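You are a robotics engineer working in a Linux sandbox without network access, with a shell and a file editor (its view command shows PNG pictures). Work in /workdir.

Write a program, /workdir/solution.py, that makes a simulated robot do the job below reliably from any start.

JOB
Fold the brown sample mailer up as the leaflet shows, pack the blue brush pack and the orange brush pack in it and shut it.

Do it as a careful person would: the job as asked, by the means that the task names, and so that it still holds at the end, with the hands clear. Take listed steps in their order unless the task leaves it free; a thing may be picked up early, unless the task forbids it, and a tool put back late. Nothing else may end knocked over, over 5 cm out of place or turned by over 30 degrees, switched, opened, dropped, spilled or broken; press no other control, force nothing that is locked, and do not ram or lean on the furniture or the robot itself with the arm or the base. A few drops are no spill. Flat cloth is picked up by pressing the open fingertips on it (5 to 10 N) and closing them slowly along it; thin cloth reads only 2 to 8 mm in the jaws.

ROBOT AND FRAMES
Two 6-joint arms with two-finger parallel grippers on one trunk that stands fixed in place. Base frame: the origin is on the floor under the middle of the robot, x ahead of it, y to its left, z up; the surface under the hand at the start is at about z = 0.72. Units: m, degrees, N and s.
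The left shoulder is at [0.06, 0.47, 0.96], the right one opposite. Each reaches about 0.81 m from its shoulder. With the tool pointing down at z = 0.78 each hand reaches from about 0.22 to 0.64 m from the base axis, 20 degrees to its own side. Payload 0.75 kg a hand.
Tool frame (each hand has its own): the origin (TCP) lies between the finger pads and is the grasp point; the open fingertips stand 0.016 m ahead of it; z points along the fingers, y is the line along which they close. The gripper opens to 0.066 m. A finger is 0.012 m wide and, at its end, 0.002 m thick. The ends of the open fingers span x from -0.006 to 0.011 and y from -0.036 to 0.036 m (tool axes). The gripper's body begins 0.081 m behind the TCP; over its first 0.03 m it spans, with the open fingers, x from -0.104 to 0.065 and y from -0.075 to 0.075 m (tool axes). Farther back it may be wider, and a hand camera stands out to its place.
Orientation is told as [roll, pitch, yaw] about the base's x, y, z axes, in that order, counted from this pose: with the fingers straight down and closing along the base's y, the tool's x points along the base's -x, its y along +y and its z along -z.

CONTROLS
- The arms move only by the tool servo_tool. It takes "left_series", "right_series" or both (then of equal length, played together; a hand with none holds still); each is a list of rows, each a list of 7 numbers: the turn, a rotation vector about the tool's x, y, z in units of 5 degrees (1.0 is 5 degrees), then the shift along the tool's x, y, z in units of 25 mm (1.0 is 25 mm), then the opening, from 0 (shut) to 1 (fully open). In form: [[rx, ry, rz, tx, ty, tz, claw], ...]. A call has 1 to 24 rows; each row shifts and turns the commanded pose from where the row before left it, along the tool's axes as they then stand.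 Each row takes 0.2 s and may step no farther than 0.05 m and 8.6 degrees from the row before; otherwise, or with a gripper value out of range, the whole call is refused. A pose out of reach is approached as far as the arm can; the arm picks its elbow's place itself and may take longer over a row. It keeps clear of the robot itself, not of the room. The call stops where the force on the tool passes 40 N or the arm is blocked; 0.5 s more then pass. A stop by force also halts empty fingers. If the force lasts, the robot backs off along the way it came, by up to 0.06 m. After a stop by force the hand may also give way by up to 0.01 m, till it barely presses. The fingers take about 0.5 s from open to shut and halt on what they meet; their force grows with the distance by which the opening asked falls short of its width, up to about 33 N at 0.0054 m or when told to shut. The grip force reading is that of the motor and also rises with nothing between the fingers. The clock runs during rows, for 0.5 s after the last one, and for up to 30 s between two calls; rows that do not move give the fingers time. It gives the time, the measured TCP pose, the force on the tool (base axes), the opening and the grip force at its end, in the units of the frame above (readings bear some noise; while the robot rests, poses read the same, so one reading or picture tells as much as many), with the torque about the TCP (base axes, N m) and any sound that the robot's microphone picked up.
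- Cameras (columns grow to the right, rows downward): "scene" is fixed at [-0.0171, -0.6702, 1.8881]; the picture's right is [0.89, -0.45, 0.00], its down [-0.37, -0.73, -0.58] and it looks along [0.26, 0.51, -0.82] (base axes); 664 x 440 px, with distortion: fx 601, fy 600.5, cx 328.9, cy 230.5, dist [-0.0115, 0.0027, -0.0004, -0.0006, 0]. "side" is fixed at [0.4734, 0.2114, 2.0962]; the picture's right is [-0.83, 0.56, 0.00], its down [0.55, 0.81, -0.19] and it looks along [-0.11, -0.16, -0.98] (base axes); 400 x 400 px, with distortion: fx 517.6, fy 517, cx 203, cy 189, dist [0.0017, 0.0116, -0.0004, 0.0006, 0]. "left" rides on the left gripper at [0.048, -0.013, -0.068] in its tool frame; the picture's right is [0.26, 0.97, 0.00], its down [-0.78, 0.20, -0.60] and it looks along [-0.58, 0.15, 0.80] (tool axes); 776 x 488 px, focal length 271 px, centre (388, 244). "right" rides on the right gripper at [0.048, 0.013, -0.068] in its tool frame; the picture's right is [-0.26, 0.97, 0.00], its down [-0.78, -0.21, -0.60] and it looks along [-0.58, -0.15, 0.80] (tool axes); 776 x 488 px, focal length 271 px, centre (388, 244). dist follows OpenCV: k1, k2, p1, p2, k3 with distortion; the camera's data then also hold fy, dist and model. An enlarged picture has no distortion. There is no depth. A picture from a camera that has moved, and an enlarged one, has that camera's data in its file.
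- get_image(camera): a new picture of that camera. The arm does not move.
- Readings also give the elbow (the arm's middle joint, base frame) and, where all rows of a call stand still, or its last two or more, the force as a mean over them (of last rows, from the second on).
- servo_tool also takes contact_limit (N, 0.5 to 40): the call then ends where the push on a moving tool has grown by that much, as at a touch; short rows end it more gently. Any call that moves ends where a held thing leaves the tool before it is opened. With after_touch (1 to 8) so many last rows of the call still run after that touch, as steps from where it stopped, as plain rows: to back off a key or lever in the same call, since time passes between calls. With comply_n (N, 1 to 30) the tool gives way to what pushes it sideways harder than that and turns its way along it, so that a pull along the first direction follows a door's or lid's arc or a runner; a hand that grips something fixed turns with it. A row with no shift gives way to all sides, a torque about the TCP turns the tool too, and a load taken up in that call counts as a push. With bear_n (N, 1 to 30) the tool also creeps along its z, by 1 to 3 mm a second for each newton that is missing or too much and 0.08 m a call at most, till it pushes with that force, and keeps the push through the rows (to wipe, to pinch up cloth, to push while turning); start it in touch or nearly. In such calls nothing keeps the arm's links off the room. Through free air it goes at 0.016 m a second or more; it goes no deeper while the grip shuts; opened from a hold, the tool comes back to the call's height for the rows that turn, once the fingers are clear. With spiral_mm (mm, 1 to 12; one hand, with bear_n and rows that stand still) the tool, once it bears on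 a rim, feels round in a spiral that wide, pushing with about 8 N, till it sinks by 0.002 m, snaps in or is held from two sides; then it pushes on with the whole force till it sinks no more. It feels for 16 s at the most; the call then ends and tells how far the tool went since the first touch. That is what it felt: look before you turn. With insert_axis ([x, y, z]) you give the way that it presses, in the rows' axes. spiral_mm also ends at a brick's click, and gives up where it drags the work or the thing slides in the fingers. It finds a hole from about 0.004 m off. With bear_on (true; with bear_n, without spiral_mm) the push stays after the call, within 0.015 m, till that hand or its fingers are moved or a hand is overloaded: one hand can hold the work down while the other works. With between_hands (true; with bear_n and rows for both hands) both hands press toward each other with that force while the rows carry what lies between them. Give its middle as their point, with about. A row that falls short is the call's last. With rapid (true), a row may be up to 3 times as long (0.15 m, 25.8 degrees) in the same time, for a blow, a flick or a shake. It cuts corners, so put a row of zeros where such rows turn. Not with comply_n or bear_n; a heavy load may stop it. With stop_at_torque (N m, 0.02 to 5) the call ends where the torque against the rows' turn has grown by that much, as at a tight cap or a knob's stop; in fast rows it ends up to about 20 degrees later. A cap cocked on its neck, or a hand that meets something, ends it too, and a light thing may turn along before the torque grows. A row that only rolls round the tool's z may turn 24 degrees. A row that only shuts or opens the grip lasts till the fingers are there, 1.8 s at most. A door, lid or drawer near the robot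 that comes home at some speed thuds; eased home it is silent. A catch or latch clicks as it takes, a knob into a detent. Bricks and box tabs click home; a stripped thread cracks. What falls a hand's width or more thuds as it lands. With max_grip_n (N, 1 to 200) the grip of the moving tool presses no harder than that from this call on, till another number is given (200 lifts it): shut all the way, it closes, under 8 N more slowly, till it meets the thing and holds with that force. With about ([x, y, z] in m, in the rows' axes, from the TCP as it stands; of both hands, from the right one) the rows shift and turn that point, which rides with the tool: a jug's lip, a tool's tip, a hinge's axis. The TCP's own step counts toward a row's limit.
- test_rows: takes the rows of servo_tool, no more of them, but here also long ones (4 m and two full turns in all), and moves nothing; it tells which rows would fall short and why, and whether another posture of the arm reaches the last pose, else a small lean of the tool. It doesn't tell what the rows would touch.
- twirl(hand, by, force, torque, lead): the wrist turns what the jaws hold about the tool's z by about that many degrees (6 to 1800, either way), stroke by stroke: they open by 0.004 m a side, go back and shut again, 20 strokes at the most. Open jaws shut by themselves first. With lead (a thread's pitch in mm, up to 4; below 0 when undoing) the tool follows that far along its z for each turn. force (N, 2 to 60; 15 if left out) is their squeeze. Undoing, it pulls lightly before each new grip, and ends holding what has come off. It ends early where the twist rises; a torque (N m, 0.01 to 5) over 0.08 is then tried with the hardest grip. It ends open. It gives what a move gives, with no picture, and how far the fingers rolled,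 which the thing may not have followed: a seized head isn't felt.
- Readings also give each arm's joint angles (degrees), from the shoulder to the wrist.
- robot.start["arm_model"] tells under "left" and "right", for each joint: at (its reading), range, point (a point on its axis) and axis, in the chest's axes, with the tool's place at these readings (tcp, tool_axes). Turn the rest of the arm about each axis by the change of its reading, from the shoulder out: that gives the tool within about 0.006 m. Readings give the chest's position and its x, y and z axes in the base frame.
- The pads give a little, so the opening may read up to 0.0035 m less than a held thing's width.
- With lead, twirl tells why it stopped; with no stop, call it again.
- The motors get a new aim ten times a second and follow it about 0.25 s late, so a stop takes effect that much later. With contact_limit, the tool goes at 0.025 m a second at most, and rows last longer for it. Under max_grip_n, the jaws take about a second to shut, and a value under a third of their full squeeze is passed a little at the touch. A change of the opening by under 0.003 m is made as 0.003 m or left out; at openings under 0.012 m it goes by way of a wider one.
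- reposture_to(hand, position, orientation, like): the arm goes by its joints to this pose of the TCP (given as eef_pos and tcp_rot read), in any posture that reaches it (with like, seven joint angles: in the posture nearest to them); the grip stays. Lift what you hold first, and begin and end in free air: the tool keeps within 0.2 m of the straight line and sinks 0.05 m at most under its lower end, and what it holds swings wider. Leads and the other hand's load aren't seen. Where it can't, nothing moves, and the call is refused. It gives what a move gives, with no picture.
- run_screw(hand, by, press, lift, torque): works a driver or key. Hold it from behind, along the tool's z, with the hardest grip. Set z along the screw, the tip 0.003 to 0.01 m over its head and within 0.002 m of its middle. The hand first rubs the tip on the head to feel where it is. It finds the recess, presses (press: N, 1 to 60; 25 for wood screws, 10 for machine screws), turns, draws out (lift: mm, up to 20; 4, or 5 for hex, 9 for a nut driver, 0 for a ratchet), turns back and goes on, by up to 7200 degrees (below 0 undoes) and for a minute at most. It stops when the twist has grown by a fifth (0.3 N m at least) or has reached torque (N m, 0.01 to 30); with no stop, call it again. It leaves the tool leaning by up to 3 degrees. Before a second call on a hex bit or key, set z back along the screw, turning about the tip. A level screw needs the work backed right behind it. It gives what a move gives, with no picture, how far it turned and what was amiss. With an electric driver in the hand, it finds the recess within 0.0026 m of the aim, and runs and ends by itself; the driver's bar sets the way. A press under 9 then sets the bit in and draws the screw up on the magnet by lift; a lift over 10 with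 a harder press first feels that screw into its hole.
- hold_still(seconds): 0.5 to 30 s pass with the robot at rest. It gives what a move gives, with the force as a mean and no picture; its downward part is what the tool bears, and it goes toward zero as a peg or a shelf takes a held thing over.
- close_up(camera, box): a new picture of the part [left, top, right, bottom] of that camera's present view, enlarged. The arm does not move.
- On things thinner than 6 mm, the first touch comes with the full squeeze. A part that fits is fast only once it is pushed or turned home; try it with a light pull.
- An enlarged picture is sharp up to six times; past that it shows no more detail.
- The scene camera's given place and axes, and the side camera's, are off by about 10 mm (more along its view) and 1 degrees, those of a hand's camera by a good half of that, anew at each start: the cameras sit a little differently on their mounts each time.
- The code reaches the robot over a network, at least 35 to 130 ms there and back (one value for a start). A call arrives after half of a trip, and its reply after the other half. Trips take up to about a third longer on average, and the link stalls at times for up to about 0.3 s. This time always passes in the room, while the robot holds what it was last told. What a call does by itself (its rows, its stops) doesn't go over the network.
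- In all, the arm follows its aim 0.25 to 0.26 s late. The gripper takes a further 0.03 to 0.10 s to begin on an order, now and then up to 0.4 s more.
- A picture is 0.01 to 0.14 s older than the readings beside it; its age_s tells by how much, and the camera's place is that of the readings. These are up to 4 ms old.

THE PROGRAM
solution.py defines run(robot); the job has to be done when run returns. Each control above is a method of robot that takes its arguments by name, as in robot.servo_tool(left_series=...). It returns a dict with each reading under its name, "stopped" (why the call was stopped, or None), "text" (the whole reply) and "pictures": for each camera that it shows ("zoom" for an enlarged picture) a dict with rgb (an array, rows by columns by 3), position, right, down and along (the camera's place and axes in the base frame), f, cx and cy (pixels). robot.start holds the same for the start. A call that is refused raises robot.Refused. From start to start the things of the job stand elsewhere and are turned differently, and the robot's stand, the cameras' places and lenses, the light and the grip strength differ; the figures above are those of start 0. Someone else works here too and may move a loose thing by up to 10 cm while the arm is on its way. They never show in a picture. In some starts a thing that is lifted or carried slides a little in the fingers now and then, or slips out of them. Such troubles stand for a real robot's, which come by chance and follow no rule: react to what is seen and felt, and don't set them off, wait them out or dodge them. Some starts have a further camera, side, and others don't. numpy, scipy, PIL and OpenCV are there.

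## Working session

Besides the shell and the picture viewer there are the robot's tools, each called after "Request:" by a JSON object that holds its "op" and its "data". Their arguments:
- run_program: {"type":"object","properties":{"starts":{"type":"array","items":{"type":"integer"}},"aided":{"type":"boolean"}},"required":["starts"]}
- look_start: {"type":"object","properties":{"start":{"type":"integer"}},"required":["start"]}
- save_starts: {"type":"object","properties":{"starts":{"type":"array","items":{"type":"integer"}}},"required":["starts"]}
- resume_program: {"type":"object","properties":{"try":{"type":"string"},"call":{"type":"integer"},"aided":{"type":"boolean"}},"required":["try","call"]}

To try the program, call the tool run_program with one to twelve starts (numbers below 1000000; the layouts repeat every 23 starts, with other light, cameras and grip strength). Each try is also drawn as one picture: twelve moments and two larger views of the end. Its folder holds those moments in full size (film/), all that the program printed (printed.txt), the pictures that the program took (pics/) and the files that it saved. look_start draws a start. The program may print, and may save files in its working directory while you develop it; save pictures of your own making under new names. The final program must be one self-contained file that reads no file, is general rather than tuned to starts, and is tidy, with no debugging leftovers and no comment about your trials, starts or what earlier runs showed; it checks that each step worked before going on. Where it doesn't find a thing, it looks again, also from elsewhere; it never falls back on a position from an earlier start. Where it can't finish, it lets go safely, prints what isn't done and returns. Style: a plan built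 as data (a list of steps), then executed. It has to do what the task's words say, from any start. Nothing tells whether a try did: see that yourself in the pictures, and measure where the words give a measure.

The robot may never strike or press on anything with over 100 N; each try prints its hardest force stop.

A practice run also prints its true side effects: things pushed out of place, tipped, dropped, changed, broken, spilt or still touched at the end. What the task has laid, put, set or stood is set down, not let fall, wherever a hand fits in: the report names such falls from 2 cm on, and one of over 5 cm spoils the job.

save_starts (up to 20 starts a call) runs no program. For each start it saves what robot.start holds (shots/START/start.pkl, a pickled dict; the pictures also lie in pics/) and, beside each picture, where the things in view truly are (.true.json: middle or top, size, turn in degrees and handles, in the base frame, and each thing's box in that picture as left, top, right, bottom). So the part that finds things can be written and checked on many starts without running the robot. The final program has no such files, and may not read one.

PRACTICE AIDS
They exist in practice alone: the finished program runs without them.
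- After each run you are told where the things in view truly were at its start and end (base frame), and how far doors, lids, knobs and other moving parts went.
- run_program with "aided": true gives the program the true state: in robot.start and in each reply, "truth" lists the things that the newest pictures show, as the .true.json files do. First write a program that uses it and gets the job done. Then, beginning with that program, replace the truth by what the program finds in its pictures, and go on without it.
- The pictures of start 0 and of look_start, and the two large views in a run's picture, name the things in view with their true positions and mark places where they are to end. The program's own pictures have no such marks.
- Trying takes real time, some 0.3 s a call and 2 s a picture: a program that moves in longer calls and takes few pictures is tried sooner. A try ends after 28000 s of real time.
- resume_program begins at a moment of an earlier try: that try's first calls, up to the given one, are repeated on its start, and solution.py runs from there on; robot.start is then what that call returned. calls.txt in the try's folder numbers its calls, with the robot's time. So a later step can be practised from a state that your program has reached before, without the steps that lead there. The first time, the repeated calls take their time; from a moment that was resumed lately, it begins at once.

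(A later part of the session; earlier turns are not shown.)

View /workdir/runs/002_start0/pics/001_zoom.png

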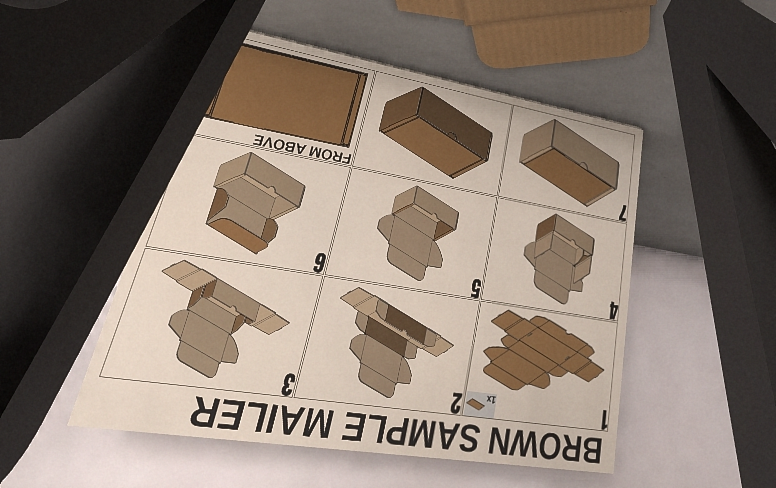

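View /workdir/runs/002_start0/pics/003_zoom.png

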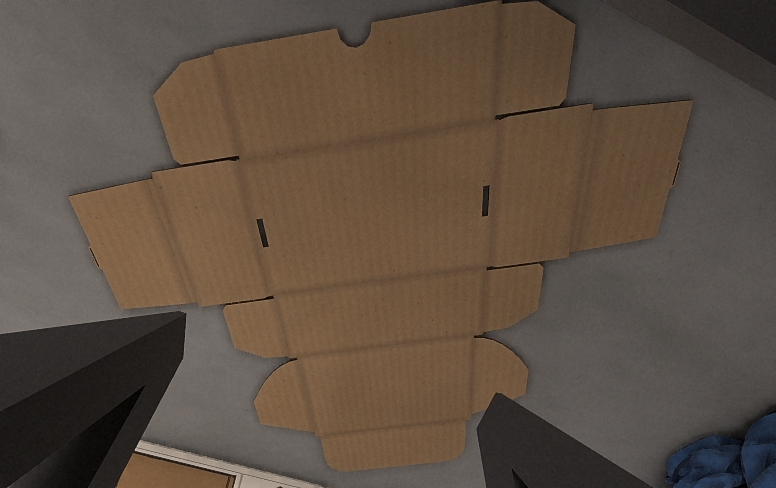

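View /workdir/runs/002_start0/film.png

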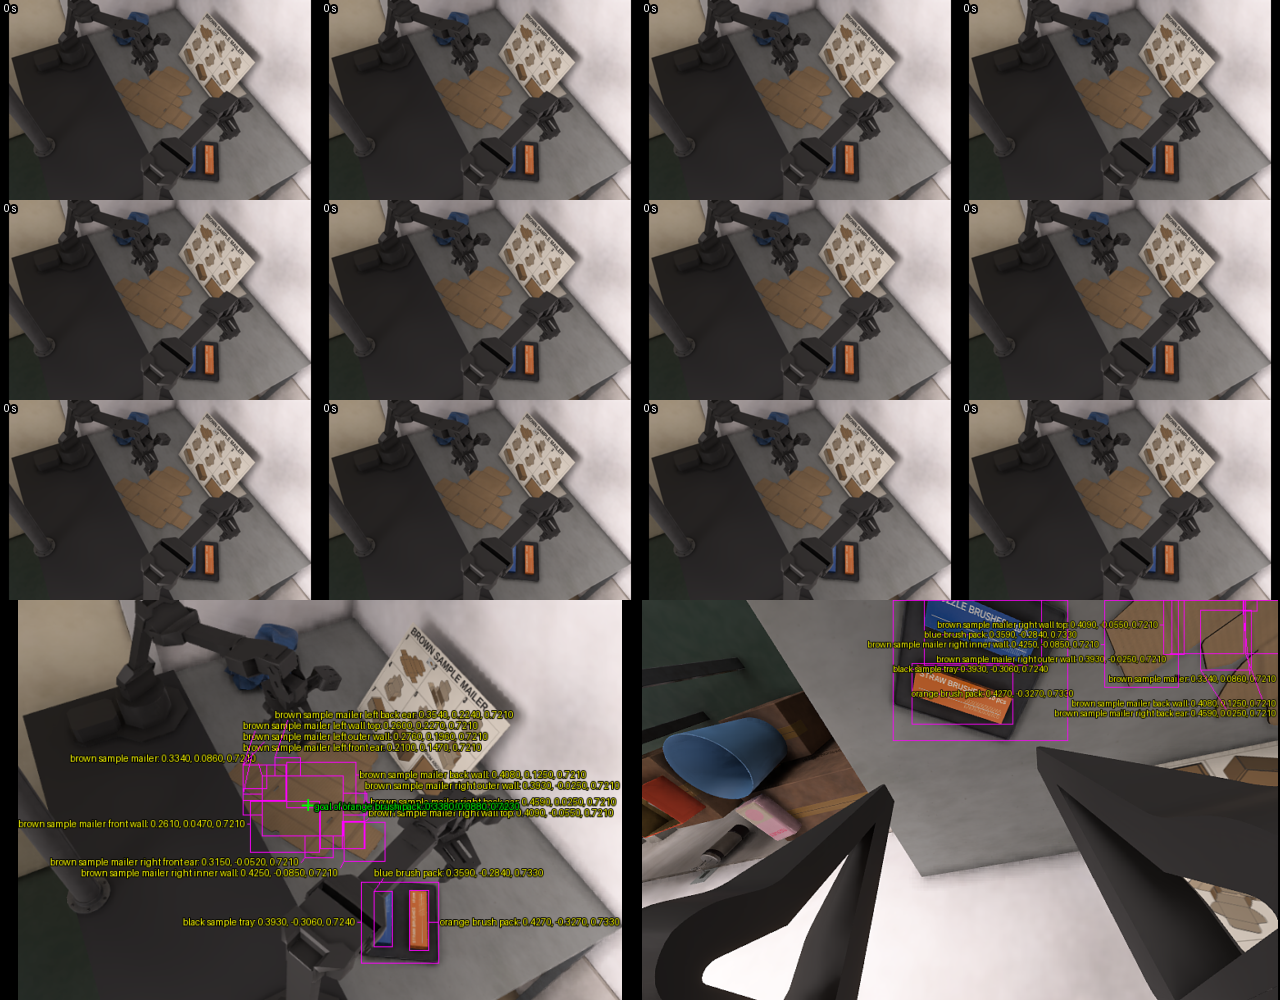

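```bash
cd /workdir; cat > solution.py <<'E'
import numpy as np, json
from PIL import Image
def run(robot):
    boxes=[[370,362,440,414],[305,352,375,412],[225,342,300,402],[380,322,450,372],[315,308,385,360],[240,292,312,348],[385,278,455,326],[320,264,392,314],[250,245,330,300]]
    ims=[]
    for b in boxes:
        r=robot.close_up(camera='left',box=b)
        ims.append(np.asarray(Image.fromarray(r['pictures']['zoom']['rgb']).rotate(180).resize((582,366))))
    M=np.vstack([np.hstack(ims[i*3:i*3+3]) for i in range(3)])
    Image.fromarray(M).save('leaf.png')
E
```

```text
(no output)
```

Request:
{"op": "run_program", "data": {"starts": [0], "aided": true}}

```text
start 0: the program ran to its end; ended at 1 s after 9 calls; force stops 0; side effects: none; picture: runs/003_start0/film.png
truly, at the start (base frame, m): brown sample mailer middle [0.334, 0.086, 0.721], turned -62.0 degrees; blue brush pack middle [0.359, -0.284, 0.733], turned 58.0 degrees; brown sample mailer inside top [0.338, 0.088, 0.723], turned -62.0 degrees; orange brush pack middle [0.427, -0.327, 0.733], turned 58.0 degrees; black sample tray middle [0.393, -0.306, 0.724], turned -32.0 degrees; brown sample mailer front wall middle [0.261, 0.047, 0.721], turned to 0.0 degrees (shut 90.0, open 0.0); brown sample mailer right front ear middle [0.315, -0.052, 0.721], turned to -0.0 degrees (shut 90.0, open 0.0); brown sample mailer right outer wall middle [0.393, -0.025, 0.721], turned to -0.0 degrees (shut 90.0, open 0.0); brown sample mailer left front ear middle [0.21, 0.147, 0.721], turned to -0.0 degrees (shut 90.0, open 0.0); brown sample mailer back wall middle [0.408, 0.125, 0.721], turned to -0.0 degrees (shut 90.0, open 0.0); brown sample mailer right wall top middle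 [0.409, -0.055, 0.721], turned to -0.0 degrees (shut 90.0, open 0.0); brown sample mailer left outer wall middle [0.276, 0.196, 0.721], turned to -0.0 degrees (shut 90.0, open 0.0); brown sample mailer right back ear middle [0.459, 0.025, 0.721], turned to 0.0 degrees (shut 90.0, open 0.0); brown sample mailer right inner wall middle [0.425, -0.085, 0.721], turned to -0.0 degrees (shut 90.0, open 0.0); brown sample mailer left wall top middle [0.26, 0.227, 0.721], turned to -0.0 degrees (shut 90.0, open 0.0); brown sample mailer left back ear middle [0.354, 0.224, 0.721], turned to 0.0 degrees (shut 90.0, open 0.0)
truly, at the end (base frame, m): brown sample mailer middle [0.334, 0.086, 0.721], turned -62.0 degrees; blue brush pack middle [0.359, -0.284, 0.733], turned 58.0 degrees; brown sample mailer inside top [0.338, 0.088, 0.723], turned -62.0 degrees; orange brush pack middle [0.427, -0.327, 0.733], turned 58.0 degrees; black sample tray middle [0.393, -0.306, 0.724], turned -32.0 degrees; brown sample mailer front wall middle [0.261, 0.047, 0.721], turned to 0.0 degrees (shut 90.0, open 0.0); brown sample mailer right front ear middle [0.315, -0.052, 0.721], turned to -0.0 degrees (shut 90.0, open 0.0); brown sample mailer right outer wall middle [0.393, -0.025, 0.721], turned to -0.0 degrees (shut 90.0, open 0.0); brown sample mailer left front ear middle [0.21, 0.147, 0.721], turned to -0.0 degrees (shut 90.0, open 0.0); brown sample mailer back wall middle [0.408, 0.125, 0.721], turned to -0.0 degrees (shut 90.0, open 0.0); brown sample mailer right wall top middle [0.409, -0.055, 0.721], turned to -0.0 degrees (shut 90.0, open 0.0); brown sample mailer left outer wall middle [0.276, 0.196, 0.721], turned to -0.0 degrees (shut 90.0, open 0.0); brown sample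 mailer right back ear middle [0.459, 0.025, 0.721], turned to 0.0 degrees (shut 90.0, open 0.0); brown sample mailer right inner wall middle [0.425, -0.085, 0.721], turned to -0.0 degrees (shut 90.0, open 0.0); brown sample mailer left wall top middle [0.26, 0.227, 0.721], turned to -0.0 degrees (shut 90.0, open 0.0); brown sample mailer left back ear middle [0.354, 0.224, 0.721], turned to 0.0 degrees (shut 90.0, open 0.0)
truly, parts that move: brown sample mailer front wall turns from 90 (shut) to 0 (open) degrees: 0 at the start, 0 to 0 on the way, 0 at the end; brown sample mailer right front ear turns from 90 (shut) to 0 (open) degrees: -0 at the start, -0 to -0 on the way, -0 at the end; brown sample mailer right outer wall turns from 90 (shut) to 0 (open) degrees: -0 at the start, -0 to -0 on the way, -0 at the end; brown sample mailer left front ear turns from 90 (shut) to 0 (open) degrees: -0 at the start, -0 to -0 on the way, -0 at the end; brown sample mailer back wall turns from 90 (shut) to 0 (open) degrees: -0 at the start, -0 to -0 on the way, -0 at the end; brown sample mailer right wall top turns from 90 (shut) to 0 (open) degrees: -0 at the start, -0 to -0 on the way, -0 at the end; brown sample mailer left outer wall turns from 90 (shut) to 0 (open) degrees: -0 at the start, -0 to -0 on the way, -0 at the end; brown sample mailer right back ear turns from 90 (shut) to 0 (open) degrees: 0 at the start, 0 to 0 on the way, 0 at the end
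```

View /workdir/runs/003_start0/leaf.png

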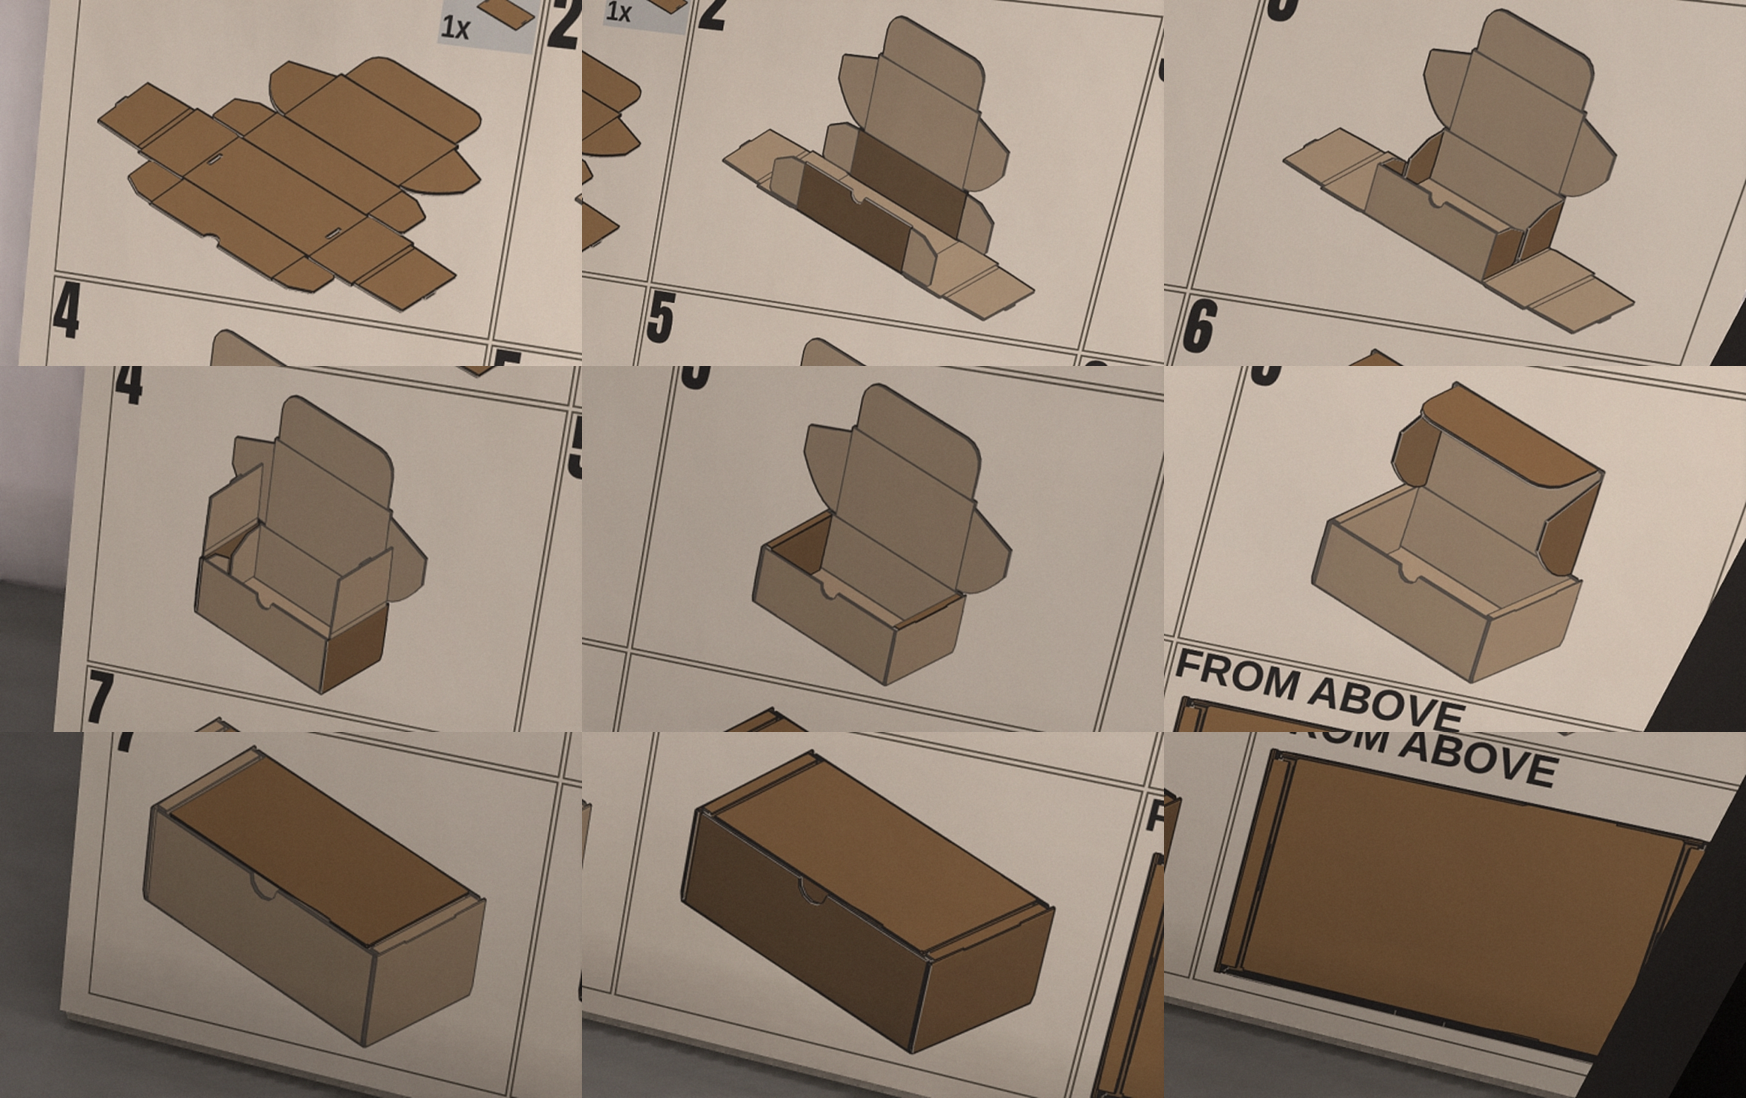

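```bash
cd /workdir; python3 - <<'E'
from PIL import Image
import numpy as np
for cam,sz in (('scene',(398,264)),('left',(388,244))):
    ims=[np.asarray(Image.open(f'shots/{s}/pics/000_{cam}.png').convert('RGB').resize(sz)) for s in range(20)]
    Image.fromarray(np.vstack([np.hstack(ims[i*4:i*4+4]) for i in range(5)])).save(f'pics/m_{cam}.png')
import json
for s in range(20):
    j=json.load(open(f'shots/{s}/pics/000_scene.json')); k=json.load(open(f'shots/{s}/pics/000_left.json'))
    print(s,j['position'],j['along'],j['f'],Image.open(f'shots/{s}/pics/000_scene.png').size,k['f'],k.get('dist'))
E
```

```text
0 [-0.0171, -0.6702, 1.8881] [0.2602, 0.5142, -0.8172] 601.0 (664, 440) 271.1 None
1 [0.0585, -0.4334, 1.8541] [0.2949, 0.4916, -0.8194] 601.0 (664, 440) 271.1 None
2 [0.1983, 0.7125, 1.5201] [0.2492, -0.5962, -0.7632] 469.7 (664, 440) 271.1 None
3 [0.0792, -0.3124, 1.5498] [0.2802, 0.518, -0.8082] 536.4 (664, 440) 271.1 None
4 [0.3529, -0.7069, 1.3796] [0.0977, 0.7473, -0.6572] 521.6 (664, 440) 271.1 None
5 [0.6859, -0.5402, 1.3551] [-0.394, 0.6841, -0.6139] 562.4 (664, 440) 271.1 None
6 [0.1392, 0.5537, 1.5424] [0.246, -0.5742, -0.7809] 515.1 (664, 440) 271.1 None
7 [0.0014, -0.5523, 1.8688] [0.2766, 0.4948, -0.8238] 601.0 (664, 440) 271.1 None
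8 [0.2878, 0.6654, 1.5546] [0.2592, -0.5173, -0.8156] 465.9 (664, 440) 271.1 None
9 [-0.1602, -0.7557, 1.9783] [0.4068, 0.4683, -0.7843] 601.0 (664, 440) 271.1 None
10 [0.5398, -0.6828, 1.3153] [-0.24, 0.7554, -0.6097] 478.3 (664, 440) 271.1 None
11 [0.7, -0.4071, 1.4146] [-0.4322, 0.5796, -0.6908] 508.8 (664, 440) 271.1 None
12 [0.2127, -0.7144, 1.3763] [0.1667, 0.7042, -0.6902] 601.0 (664, 440) 271.1 None
13 [-0.1799, -0.7075, 2.2252] [0.3446, 0.46, -0.8183] 601.0 (664, 440) 271.1 None
14 [0.0283, -0.6532, 1.6728] [0.3587, 0.4679, -0.8077] 428.1 (664, 440) 271.1 None
15 [0.0817, 0.5861, 1.5208] [0.379, -0.49, -0.785] 459.5 (664, 440) 271.1 None
16 [0.138, 0.6237, 1.4534] [0.2718, -0.6483, -0.7112] 452.6 (664, 440) 271.1 None
17 [0.1839, 0.6576, 1.4734] [0.3646, -0.5771, -0.7308] 461.4 (664, 440) 271.1 None
18 [-0.3243, -0.8947, 1.9339] [0.4149, 0.6051, -0.6795] 601.0 (664, 440) 271.1 None
19 [-0.232, -0.8751, 2.006] [0.399, 0.5727, -0.7161] 601.0 (664, 440) 271.1 None
```

View /workdir/pics/m_scene.png

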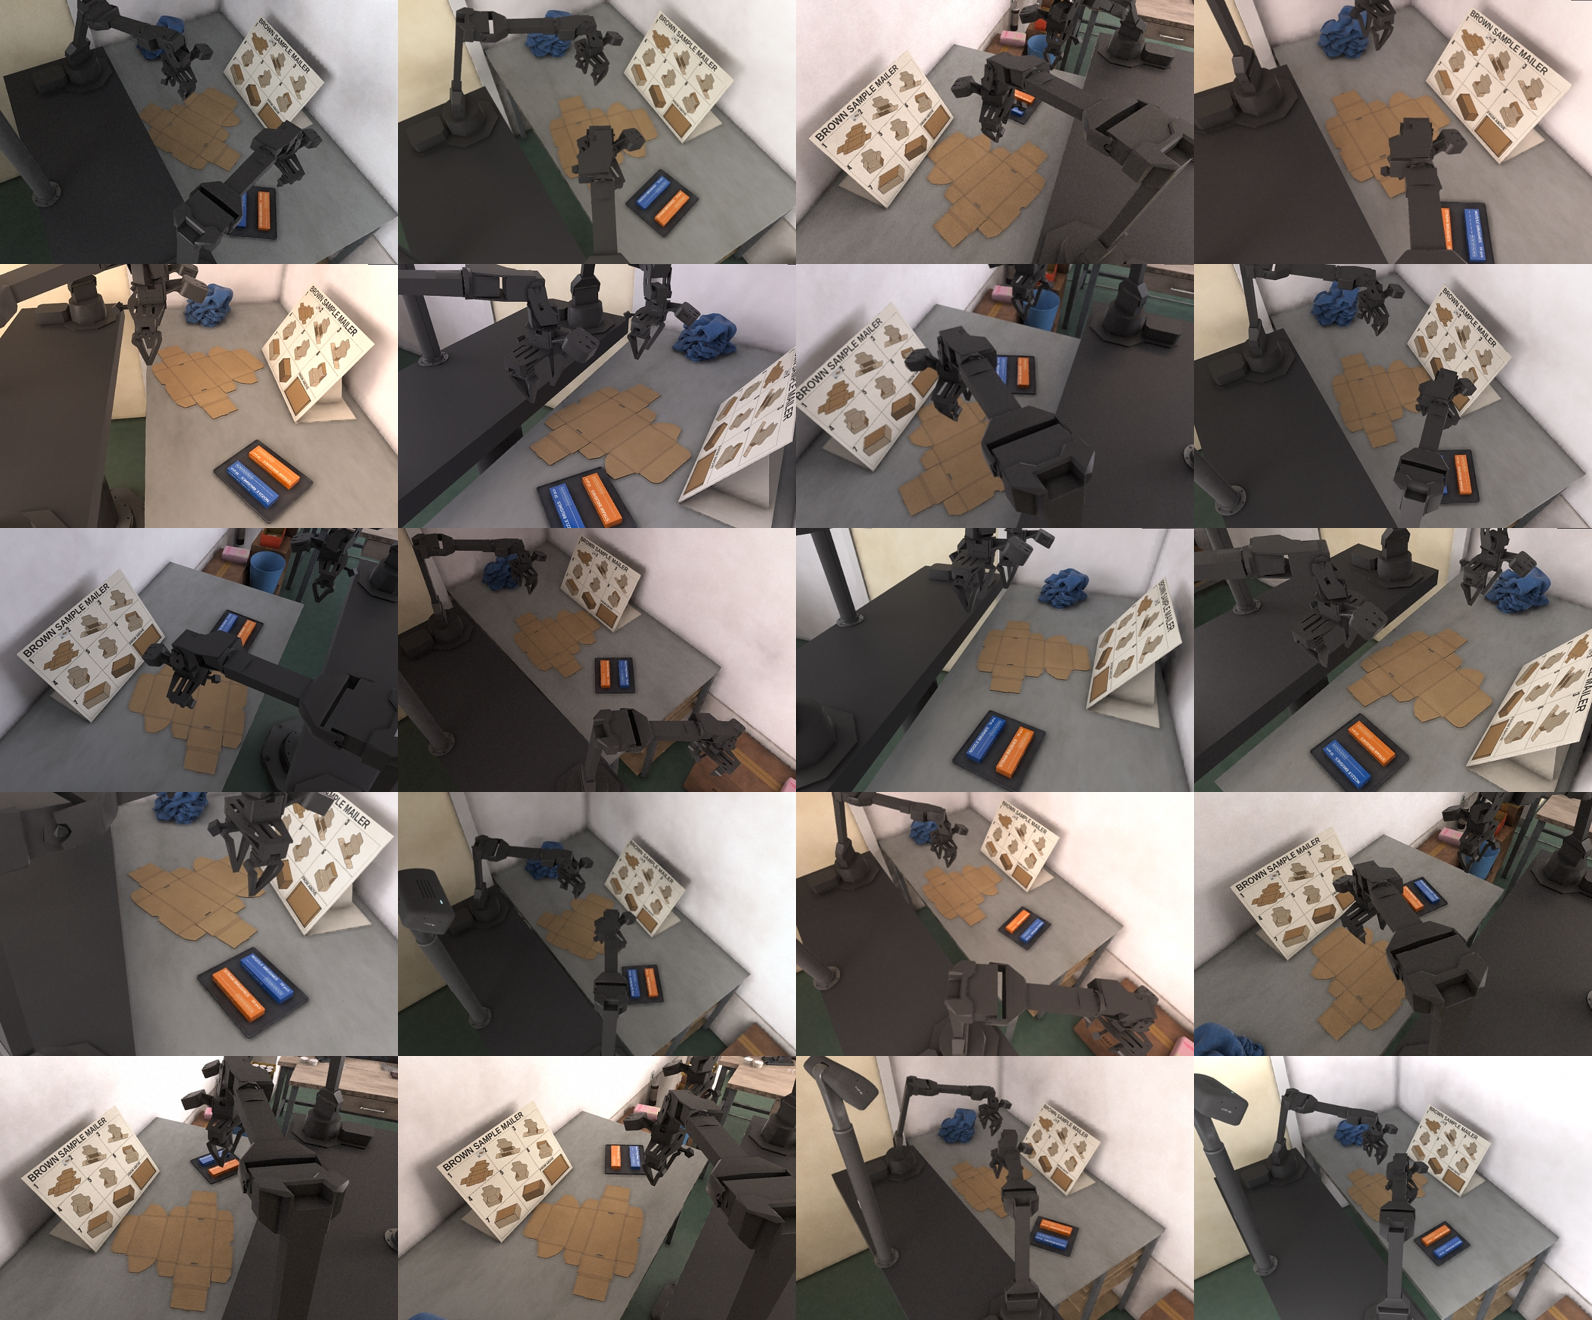

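```bash
mkdir -p /workdir/dev && cd /workdir/dev && cat > lib0.py <<'E'
import numpy as np, json, pickle, cv2
from scipy.spatial.transform import Rotation as Rot
from PIL import Image
np.set_printoptions(precision=4,suppress=True,linewidth=160)
R0=np.diag([-1.,1.,-1.])
def rpy2R(r): return Rot.from_euler('xyz',r,degrees=True).as_matrix()@R0
def R2rpy(R): return Rot.from_matrix(R@R0).as_euler('xyz',degrees=True)
def rv(R): return Rot.from_matrix(R).as_rotvec()
def ex(v): return Rot.from_rotvec(v).as_matrix()
def unit(v): v=np.asarray(v,float); return v/np.linalg.norm(v)
class Bot:
    def __init__(s,robot):
        s.r=robot; s.last=robot.start; s.cmd={}; s.claw={}
        for h in ('left','right'):
            s.cmd[h]=s.pose(h); s.claw[h]=min(1,s.last[h+'_grip_width']/0.066)
    def pose(s,h): return np.array(s.last[h+'_eef_pos']),rpy2R(s.last[h+'_tcp_rot'])
    def rows(s,h,wps,step=0.03,ang=7):
        p,R=s.cmd[h]; c=s.claw[h]; out=[]
        for w in wps:
            p1=p if w[0] is None else np.array(w[0],float); R1=R if w[1] is None else w[1]; c1=c if len(w)<3 or w[2] is None else w[2]
            d=rv(R.T@R1); n=int(max(1,np.ceil(np.linalg.norm(p1-p)/step),np.ceil(np.degrees(np.linalg.norm(d))/ang)))
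            dp=(p1-p)/n
            for i in range(n):
                out.append(list(np.degrees(d/n)/5)+list(R.T@dp/0.025)+[c1]); R=R@ex(d/n); p=p+dp
            c=c1
        s.cmd[h]=(p,R); s.claw[h]=c
        return out
    def go(s,left=None,right=None,step=0.03,ang=7,**kw):
        ser={h:s.rows(h,w,step,ang) for h,w in (('left',left),('right',right)) if w}
        n=max(len(v) for v in ser.values())
        for h,v in ser.items(): v+= [[0]*6+[v[-1][6]]]*(n-len(v))
        for i in range(0,n,24):
            s.last=s.r.servo_tool(**{h+'_series':[[float(x) for x in r] for r in v[i:i+24]] for h,v in ser.items()},**kw)
            if s.last['stopped']: print('STOP',s.last['stopped']); break
        return s.last
    def err(s,h):
        p,R=s.pose(h); pc,Rc=s.cmd[h]
        return 'err mm %s deg %s F %s'%(np.round((p-pc)*1000,1),np.round(np.degrees(rv(R@Rc.T)),1),s.last[h+'_wrist_force'])
E
cat > mk.sh <<'E'
#!/bin/bash
cd /workdir/dev; cat "$@" > /workdir/solution.py
E
chmod +x mk.sh
cat > e1.py <<'E'
def run(robot):
    b=Bot(robot); log=[]
    def snap(tag,cams=('left',)):
        for c in cams:
            r=robot.get_image(camera=c); log.append(dict(tag=tag,cam=c,pic=r['pictures'][c],last={k:v for k,v in b.last.items() if k not in('pictures',)},cmd=dict(b.cmd),truth=r.get('truth')))
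    r=b.go(left=[(None,None)]); print(r['text']); print(r.keys(), r['pictures'].keys())
    for i in range(3):
        b.go(left=[(None,None)]); print(b.err('left'))
    m=[t for t in robot.start['truth'] if t['name']=='brown sample mailer'][0]
    c=np.array(m['centre']); yaw=m['yaw']+90
    for dz,dx,pit,rol in ((0.25,0.0,0,0),(0.15,-0.04,0,0),(0.15,0.05,0,0),(0.08,0.0,0,0),(0.12,0,-25,0),(0.12,0,20,0),(0.12,0,0,30),(0.12,0,0,-30)):
        R=rpy2R([rol,pit,yaw]); p=c+[dx,0,dz]
        b.go(left=[(p,R)]); print(b.err('left'),b.last['left_joint angles'],b.last['clock'])
        b.go(left=[(None,None)]*3); print('   ',b.err('left'))
        snap('a')
    b.go(left=[(c+[0,0,0.15],rpy2R([0,0,yaw]),0)]); print(b.err('left'),b.last['left_grip_width']); snap('shut',('left','scene'))
    pickle.dump(log,open('log.pkl','wb'))
E
./mk.sh lib0.py e1.py
```

```text
(no output)
```

Request:
{"op": "run_program", "data": {"starts": [14], "aided": true}}

```text
start 14: the program ran to its end; ended at 29 s after 31 calls; force stops 0; side effects: none; picture: runs/004_start14/film.png
truly, at the start (base frame, m): brown sample mailer middle [0.408, 0.193, 0.721], turned -89.0 degrees; blue brush pack middle [0.574, -0.223, 0.733], turned -167.0 degrees; brown sample mailer inside top [0.412, 0.193, 0.723], turned -89.0 degrees; orange brush pack middle [0.556, -0.145, 0.733], turned -167.0 degrees; brown sample mailer front wall middle [0.326, 0.191, 0.721], turned to 0.0 degrees (shut 90.0, open 0.0); brown sample mailer back wall middle [0.491, 0.195, 0.721], turned to -0.0 degrees (shut 90.0, open 0.0); brown sample mailer right outer wall middle [0.411, 0.068, 0.721], turned to -0.0 degrees (shut 90.0, open 0.0); brown sample mailer right front ear middle [0.329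, 0.078, 0.721], turned to -0.0 degrees (shut 90.0, open 0.0); brown sample mailer right back ear middle [0.492, 0.082, 0.721], turned to 0.0 degrees (shut 90.0, open 0.0); brown sample mailer left front ear middle [0.324, 0.303, 0.721], turned to -0.0 degrees (shut 90.0, open 0.0); brown sample mailer left outer wall middle [0.405, 0.318, 0.721], turned to -0.0 degrees (shut 90.0, open 0.0); brown sample mailer right wall top middle [0.412, 0.033, 0.721], turned to -0.0 degrees (shut 90.0, open 0.0); brown sample mailer left back ear middle [0.487, 0.307, 0.721], turned to 0.0 degrees (shut 90.0, open 0.0); brown sample mailer right inner wall middle [0.413, -0.001, 0.721], turned to -0.0 degrees (shut 90.0, open 0.0); brown sample mailer left wall top middle [0.404, 0.352, 0.721], turned to -0.0 degrees (shut 90.0, open 0.0); brown sample mailer lid middle [0.573, 0.197, 0.721], turned to -0.0 degrees (shut 90.0, open 0.0)
truly, at the end (base frame, m): brown sample mailer middle [0.408, 0.193, 0.721], turned -89.0 degrees; blue brush pack middle [0.574, -0.223, 0.733], turned -167.0 degrees; brown sample mailer inside top [0.412, 0.193, 0.723], turned -89.0 degrees; orange brush pack middle [0.556, -0.145, 0.733], turned -167.0 degrees; brown sample mailer back wall middle [0.491, 0.195, 0.721], turned to -0.0 degrees (shut 90.0, open 0.0); brown sample mailer front wall middle [0.326, 0.191, 0.721], turned to 0.0 degrees (shut 90.0, open 0.0); brown sample mailer left outer wall middle [0.405, 0.318, 0.721], turned to -0.0 degrees (shut 90.0, open 0.0); brown sample mailer left back ear middle [0.487, 0.307, 0.721], turned to 0.0 degrees (shut 90.0, open 0.0); brown sample mailer left front ear middle [0.324, 0.303, 0.721], turned to -0.0 degrees (shut 90.0, open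 0.0); brown sample mailer right outer wall middle [0.411, 0.068, 0.721], turned to -0.0 degrees (shut 90.0, open 0.0); brown sample mailer right back ear middle [0.492, 0.082, 0.721], turned to 0.0 degrees (shut 90.0, open 0.0); brown sample mailer right front ear middle [0.329, 0.078, 0.721], turned to -0.0 degrees (shut 90.0, open 0.0); brown sample mailer left wall top middle [0.404, 0.352, 0.721], turned to -0.0 degrees (shut 90.0, open 0.0); brown sample mailer lid middle [0.573, 0.197, 0.721], turned to -0.0 degrees (shut 90.0, open 0.0); brown sample mailer right wall top middle [0.412, 0.033, 0.721], turned to -0.0 degrees (shut 90.0, open 0.0); brown sample mailer left inner wall middle [0.403, 0.386, 0.721], turned to -0.0 degrees (shut 90.0, open 0.0)
truly, parts that move: brown sample mailer front wall turns from 90 (shut) to 0 (open) degrees: 0 at the start, 0 to 0 on the way, 0 at the end; brown sample mailer back wall turns from 90 (shut) to 0 (open) degrees: -0 at the start, -0 to -0 on the way, -0 at the end; brown sample mailer right outer wall turns from 90 (shut) to 0 (open) degrees: -0 at the start, -0 to -0 on the way, -0 at the end; brown sample mailer right front ear turns from 90 (shut) to 0 (open) degrees: -0 at the start, -0 to -0 on the way, -0 at the end; brown sample mailer right back ear turns from 90 (shut) to 0 (open) degrees: 0 at the start, 0 to 0 on the way, 0 at the end; brown sample mailer left front ear turns from 90 (shut) to 0 (open) degrees: -0 at the start, -0 to -0 on the way, -0 at the end; brown sample mailer left outer wall turns from 90 (shut) to 0 (open) degrees: -0 at the start, -0 to -0 on the way, -0 at the end; brown sample mailer right wall top turns from 90 (shut) to 0 (open) degrees: -0 at the start, -0 to -0 on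 the way, -0 at the end
.01]
right_grip_width: 0.0659
right_gripper_force: 0.1
right_joint angles: [-37.7, 3.4, 0.0, 99.3, 0.0, 79.4, -37.7]
right_elbow: [0.121, -0.517, 1.256]
left joints allow a turn about the tool's z of: [210.0, -130.0]
chest position: [0.0, 0.0001, 0.96]
chest axes: [[1.0, 0.0, 0.0], [0.0, 1.0, 0.0], [0.0, 0.0, 1.0]]
dict_keys(['stopped', 'text', 'clock', 'left_eef_pos', 'left_tcp_rot', 'left_wrist_force', 'left_mean force', 'left_wrist_torque', 'left_grip_width', 'left_gripper_force', 'left_joint angles', 'left_elbow', 'right_eef_pos', 'right_tcp_rot', 'right_wrist_force', 'right_mean force', 'right_wrist_torque', 'right_grip_width', 'right_gripper_force', 'right_joint angles', 'right_elbow', "left joints allow a turn about the tool's z of", 'chest position', 'chest axes', 'truth', 'pictures']) dict_keys([])
err mm [ 0.1  0.1 -0.1] deg [0. 0. 0.] F [0.6, -0.6, 0.5]
err mm [ 0.   0.1 -0.2] deg [0. 0. 0.] F [1.2, -0.1, 0.0]
err mm [ 0.   0.1 -0.2] deg [0. 0. 0.] F [1.0, -0.3, 0.2]
err mm [ -3.1   0.6 -11.1] deg [ 0.8  1.1 -0.1] F [-0.9, 0.4, -2.2] [38.7, 19.0, 0.0, 83.5, 0.2, 78.9, 39.5] 4.2
    err mm [ -2.2   0.7 -10. ] deg [ 0.6  1.  -0.1] F [-0.4, 0.7, -2.0]
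err mm [ 3.4 -0.6  5.5] deg [-0.3 -0.2 -0.1] F [2.1, -1.0, 0.7] [41.7, 19.2, 0.0, 100.3, 0.2, 60.2, 42.4] 7.2
    err mm [ 2.8 -0.6  4. ] deg [-0.3 -0.2 -0.1] F [1.9, -1.3, 0.7]
err mm [-3.1 -0.5  1.9] deg [-0.4 -0.2 -0.1] F [-3.8, 2.4, -0.4] [35.0, 30.7, 0.0, 81.8, 0.3, 67.1, 35.7] 9.9
    err mm [-2. -1.  2.] deg [-0.5 -0.2 -0.1] F [-4.6, 2.4, -0.6]
err mm [ 4.7 -1.7  5.1] deg [-0.6 -0.4 -0.2] F [0.7, -0.9, 1.2] [38.2, 31.3, 0.0, 95.5, 0.3, 52.5, 38.8] 12.4
    err mm [ 3.8 -1.8  4. ] deg [-0.6 -0.4 -0.1] F [1.4, -0.2, 1.7]
err mm [ 0.9  1.1 -7.9] deg [0.4 1.  0.7] F [2.8, -2.7, -1.5] [46.2, 21.5, 0.0, 110.8, -31.7, 35.7, 71.9] 15.1
    err mm [ 0.8  1.4 -7.8] deg [0.5 0.8 0.4] F [2.9, -0.9, -1.3]
err mm [-1.2 -0.4  4.1] deg [-0.4 -0.6 -0.2] F [-4.7, 2.1, -0.4] [33.7, 36.6, 0.0, 79.4, 11.4, 80.2, 30.8] 18.6
    err mm [-1.4 -0.5  4. ] deg [-0.4 -0.3 -0.2] F [-3.7, 2.4, 0.2]
err mm [-0.4  0.3  3.5] deg [-0.8 -0.1 -0. ] F [-3.5, 3.1, -0.1] [47.0, 40.8, 0.0, 74.8, -19.2, 87.2, 52.8] 21.7
    err mm [-0.1  0.2  3.8] deg [-0.6 -0.3 -0.1] F [-2.2, 2.1, -0.4]
err mm [-1.5 -1.5 -7.7] deg [ 0.9  1.  -0.5] F [2.6, -2.1, -1.4] [27.4, 23.3, 0.0, 109.6, 41.5, 41.3, -2.3] 25.4
    err mm [-1.6 -1.4 -6.6] deg [ 0.1  1.  -0.3] F [3.7, -1.6, -0.5]
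err mm [-1.1  1.3  3.7] deg [-0.8 -0.2  0.1] F [-3.4, 2.3, -0.8] 0.0
```

```bash
cd /workdir; head -20 runs/004_start14/printed.txt; cat > dev/mont.py <<'E'
import sys,glob
from PIL import Image, ImageDraw
import numpy as np
def mont(files,out,cols=3,w=520):
    ims=[]
    for f in files:
        im=Image.open(f).convert('RGB'); h=int(w*488/776); s=min(w/im.width,h/im.height)
        c=Image.new('RGB',(w,h)); c.paste(im.resize((int(im.width*s),int(im.height*s)),Image.LANCZOS),(0,0)); ImageDraw.Draw(c).text((3,3),f.split('/')[-1],fill=(255,255,0)); ims.append(np.asarray(c))
    while len(ims)%cols: ims.append(ims[0]*0)
    Image.fromarray(np.vstack([np.hstack(ims[i:i+cols]) for i in range(0,len(ims),cols)])).save(out)
if __name__=='__main__':
    mont(sys.argv[3:],'/workdir/pics/m.png',int(sys.argv[1]),int(sys.argv[2]))
E
ls runs/004_start14/pics/*.png; python3 dev/mont.py 3 520 $(ls runs/004_start14/pics/*left.png | tail -9)
```

```text
clock: 0.8
left_eef_pos: [0.3839, 0.1656, 0.954]
left_tcp_rot: [0.5, 0.4, 0.0]
left_wrist_force: [0.7, -1.0, 0.5]
left_mean force: [0.66, -0.47, 0.63]
left_wrist_torque: [0.06, 0.06, 0.01]
left_grip_width: 0.0659
left_gripper_force: 0.0
left_joint angles: [43.2, 19.2, 0.0, 84.3, -0.1, 77.2, 43.2]
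left_elbow: [0.1728, 0.3642, 1.224]
right_eef_pos: [0.3469, -0.6918, 0.9901]
right_tcp_rot: [1.3, 1.6, 0.0]
right_wrist_force: [-1.2, -0.2, 0.7]
right_mean force: [0.25, -0.32, 0.11]
right_wrist_torque: [0.0, -0.02, -0.01]
right_grip_width: 0.0659
right_gripper_force: 0.1
right_joint angles: [-37.7, 3.4, 0.0, 99.3, 0.0, 79.4, -37.7]
right_elbow: [0.121, -0.517, 1.256]
left joints allow a turn about the tool's z of: [210.0, -130.0]
runs/004_start14/pics/000_left.png
runs/004_start14/pics/000_right.png
runs/004_start14/pics/000_scene.png
runs/004_start14/pics/000_side.png
runs/004_start14/pics/008_left.png
runs/004_start14/pics/011_left.png
runs/004_start14/pics/015_left.png
runs/004_start14/pics/018_left.png
runs/004_start14/pics/022_left.png
runs/004_start14/pics/025_left.png
runs/004_start14/pics/029_left.png
runs/004_start14/pics/032_left.png
runs/004_start14/pics/035_left.png
runs/004_start14/pics/036_scene.png
```

View /workdir/pics/m.png

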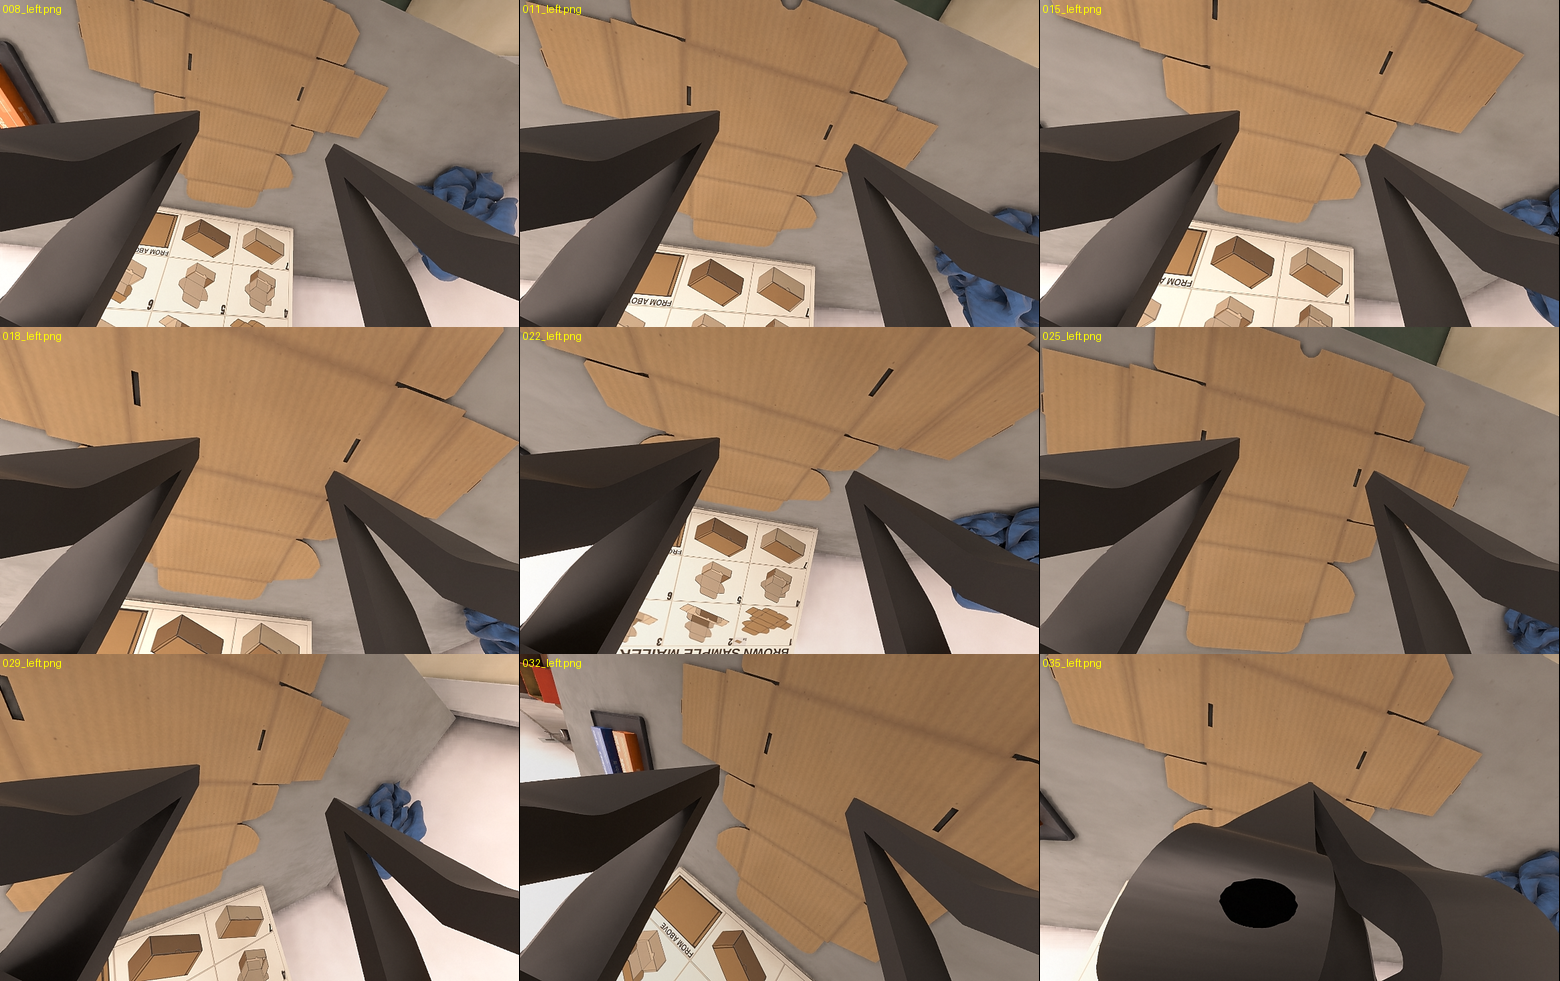

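```bash
cd /workdir/dev && cat > e2.py <<'E'
def run(robot):
    b=Bot(robot); log=[]
    def snap(tag,c='left',box=None):
        r=robot.get_image(camera=c) if box is None else robot.close_up(camera=c,box=box)
        log.append(dict(tag=tag,cam=c,pic=r['pictures'][c if box is None else 'zoom'],last={k:v for k,v in b.last.items() if k not in('pictures',)},cmd=dict(b.cmd),truth=r.get('truth')))
    m=[t for t in robot.start['truth'] if t['name']=='brown sample mailer'][0]
    c=np.array(m['centre']); yaw=m['yaw']+90
    b.go(left=[(c+[0.06,0,0.26],rpy2R([0,12,yaw]))]); b.go(left=[(None,None)]*2); snap('all')
    for box in ([120,0,400,176],[380,40,660,216],[280,150,540,314]): snap('z',box=box)
    b.go(left=[(c+[0.16,0,0.14],rpy2R([0,15,yaw]))]); b.go(left=[(None,None)]*2); snap('lid')
    # right hand as the model
    P=np.array([0.38,-0.08,0.90])
    b.go(left=[([0.36,0.20,1.0],None)])
    b.go(left=[([0.33,0.13,0.90],rpy2R([-75,0,0]))],right=[(P,rpy2R([0,0,0]),0.5)]); b.go(left=[(None,None)]*2); snap('g0')
    for y in (45,90,-90):
        b.go(right=[(P,rpy2R([0,0,y]),0.5)]); b.go(left=[(None,None)]*2); snap('g'); print(b.err('right'))
        if y==90: snap('gz',box=[300,20,560,184])
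    b.go(right=[(P,rpy2R([0,0,-90]),0)]); b.go(left=[(None,None)]*2); snap('g'); snap('s','scene')
    pickle.dump(log,open('log.pkl','wb'))
E
./mk.sh lib0.py e2.py
```

```text
(no output)
```

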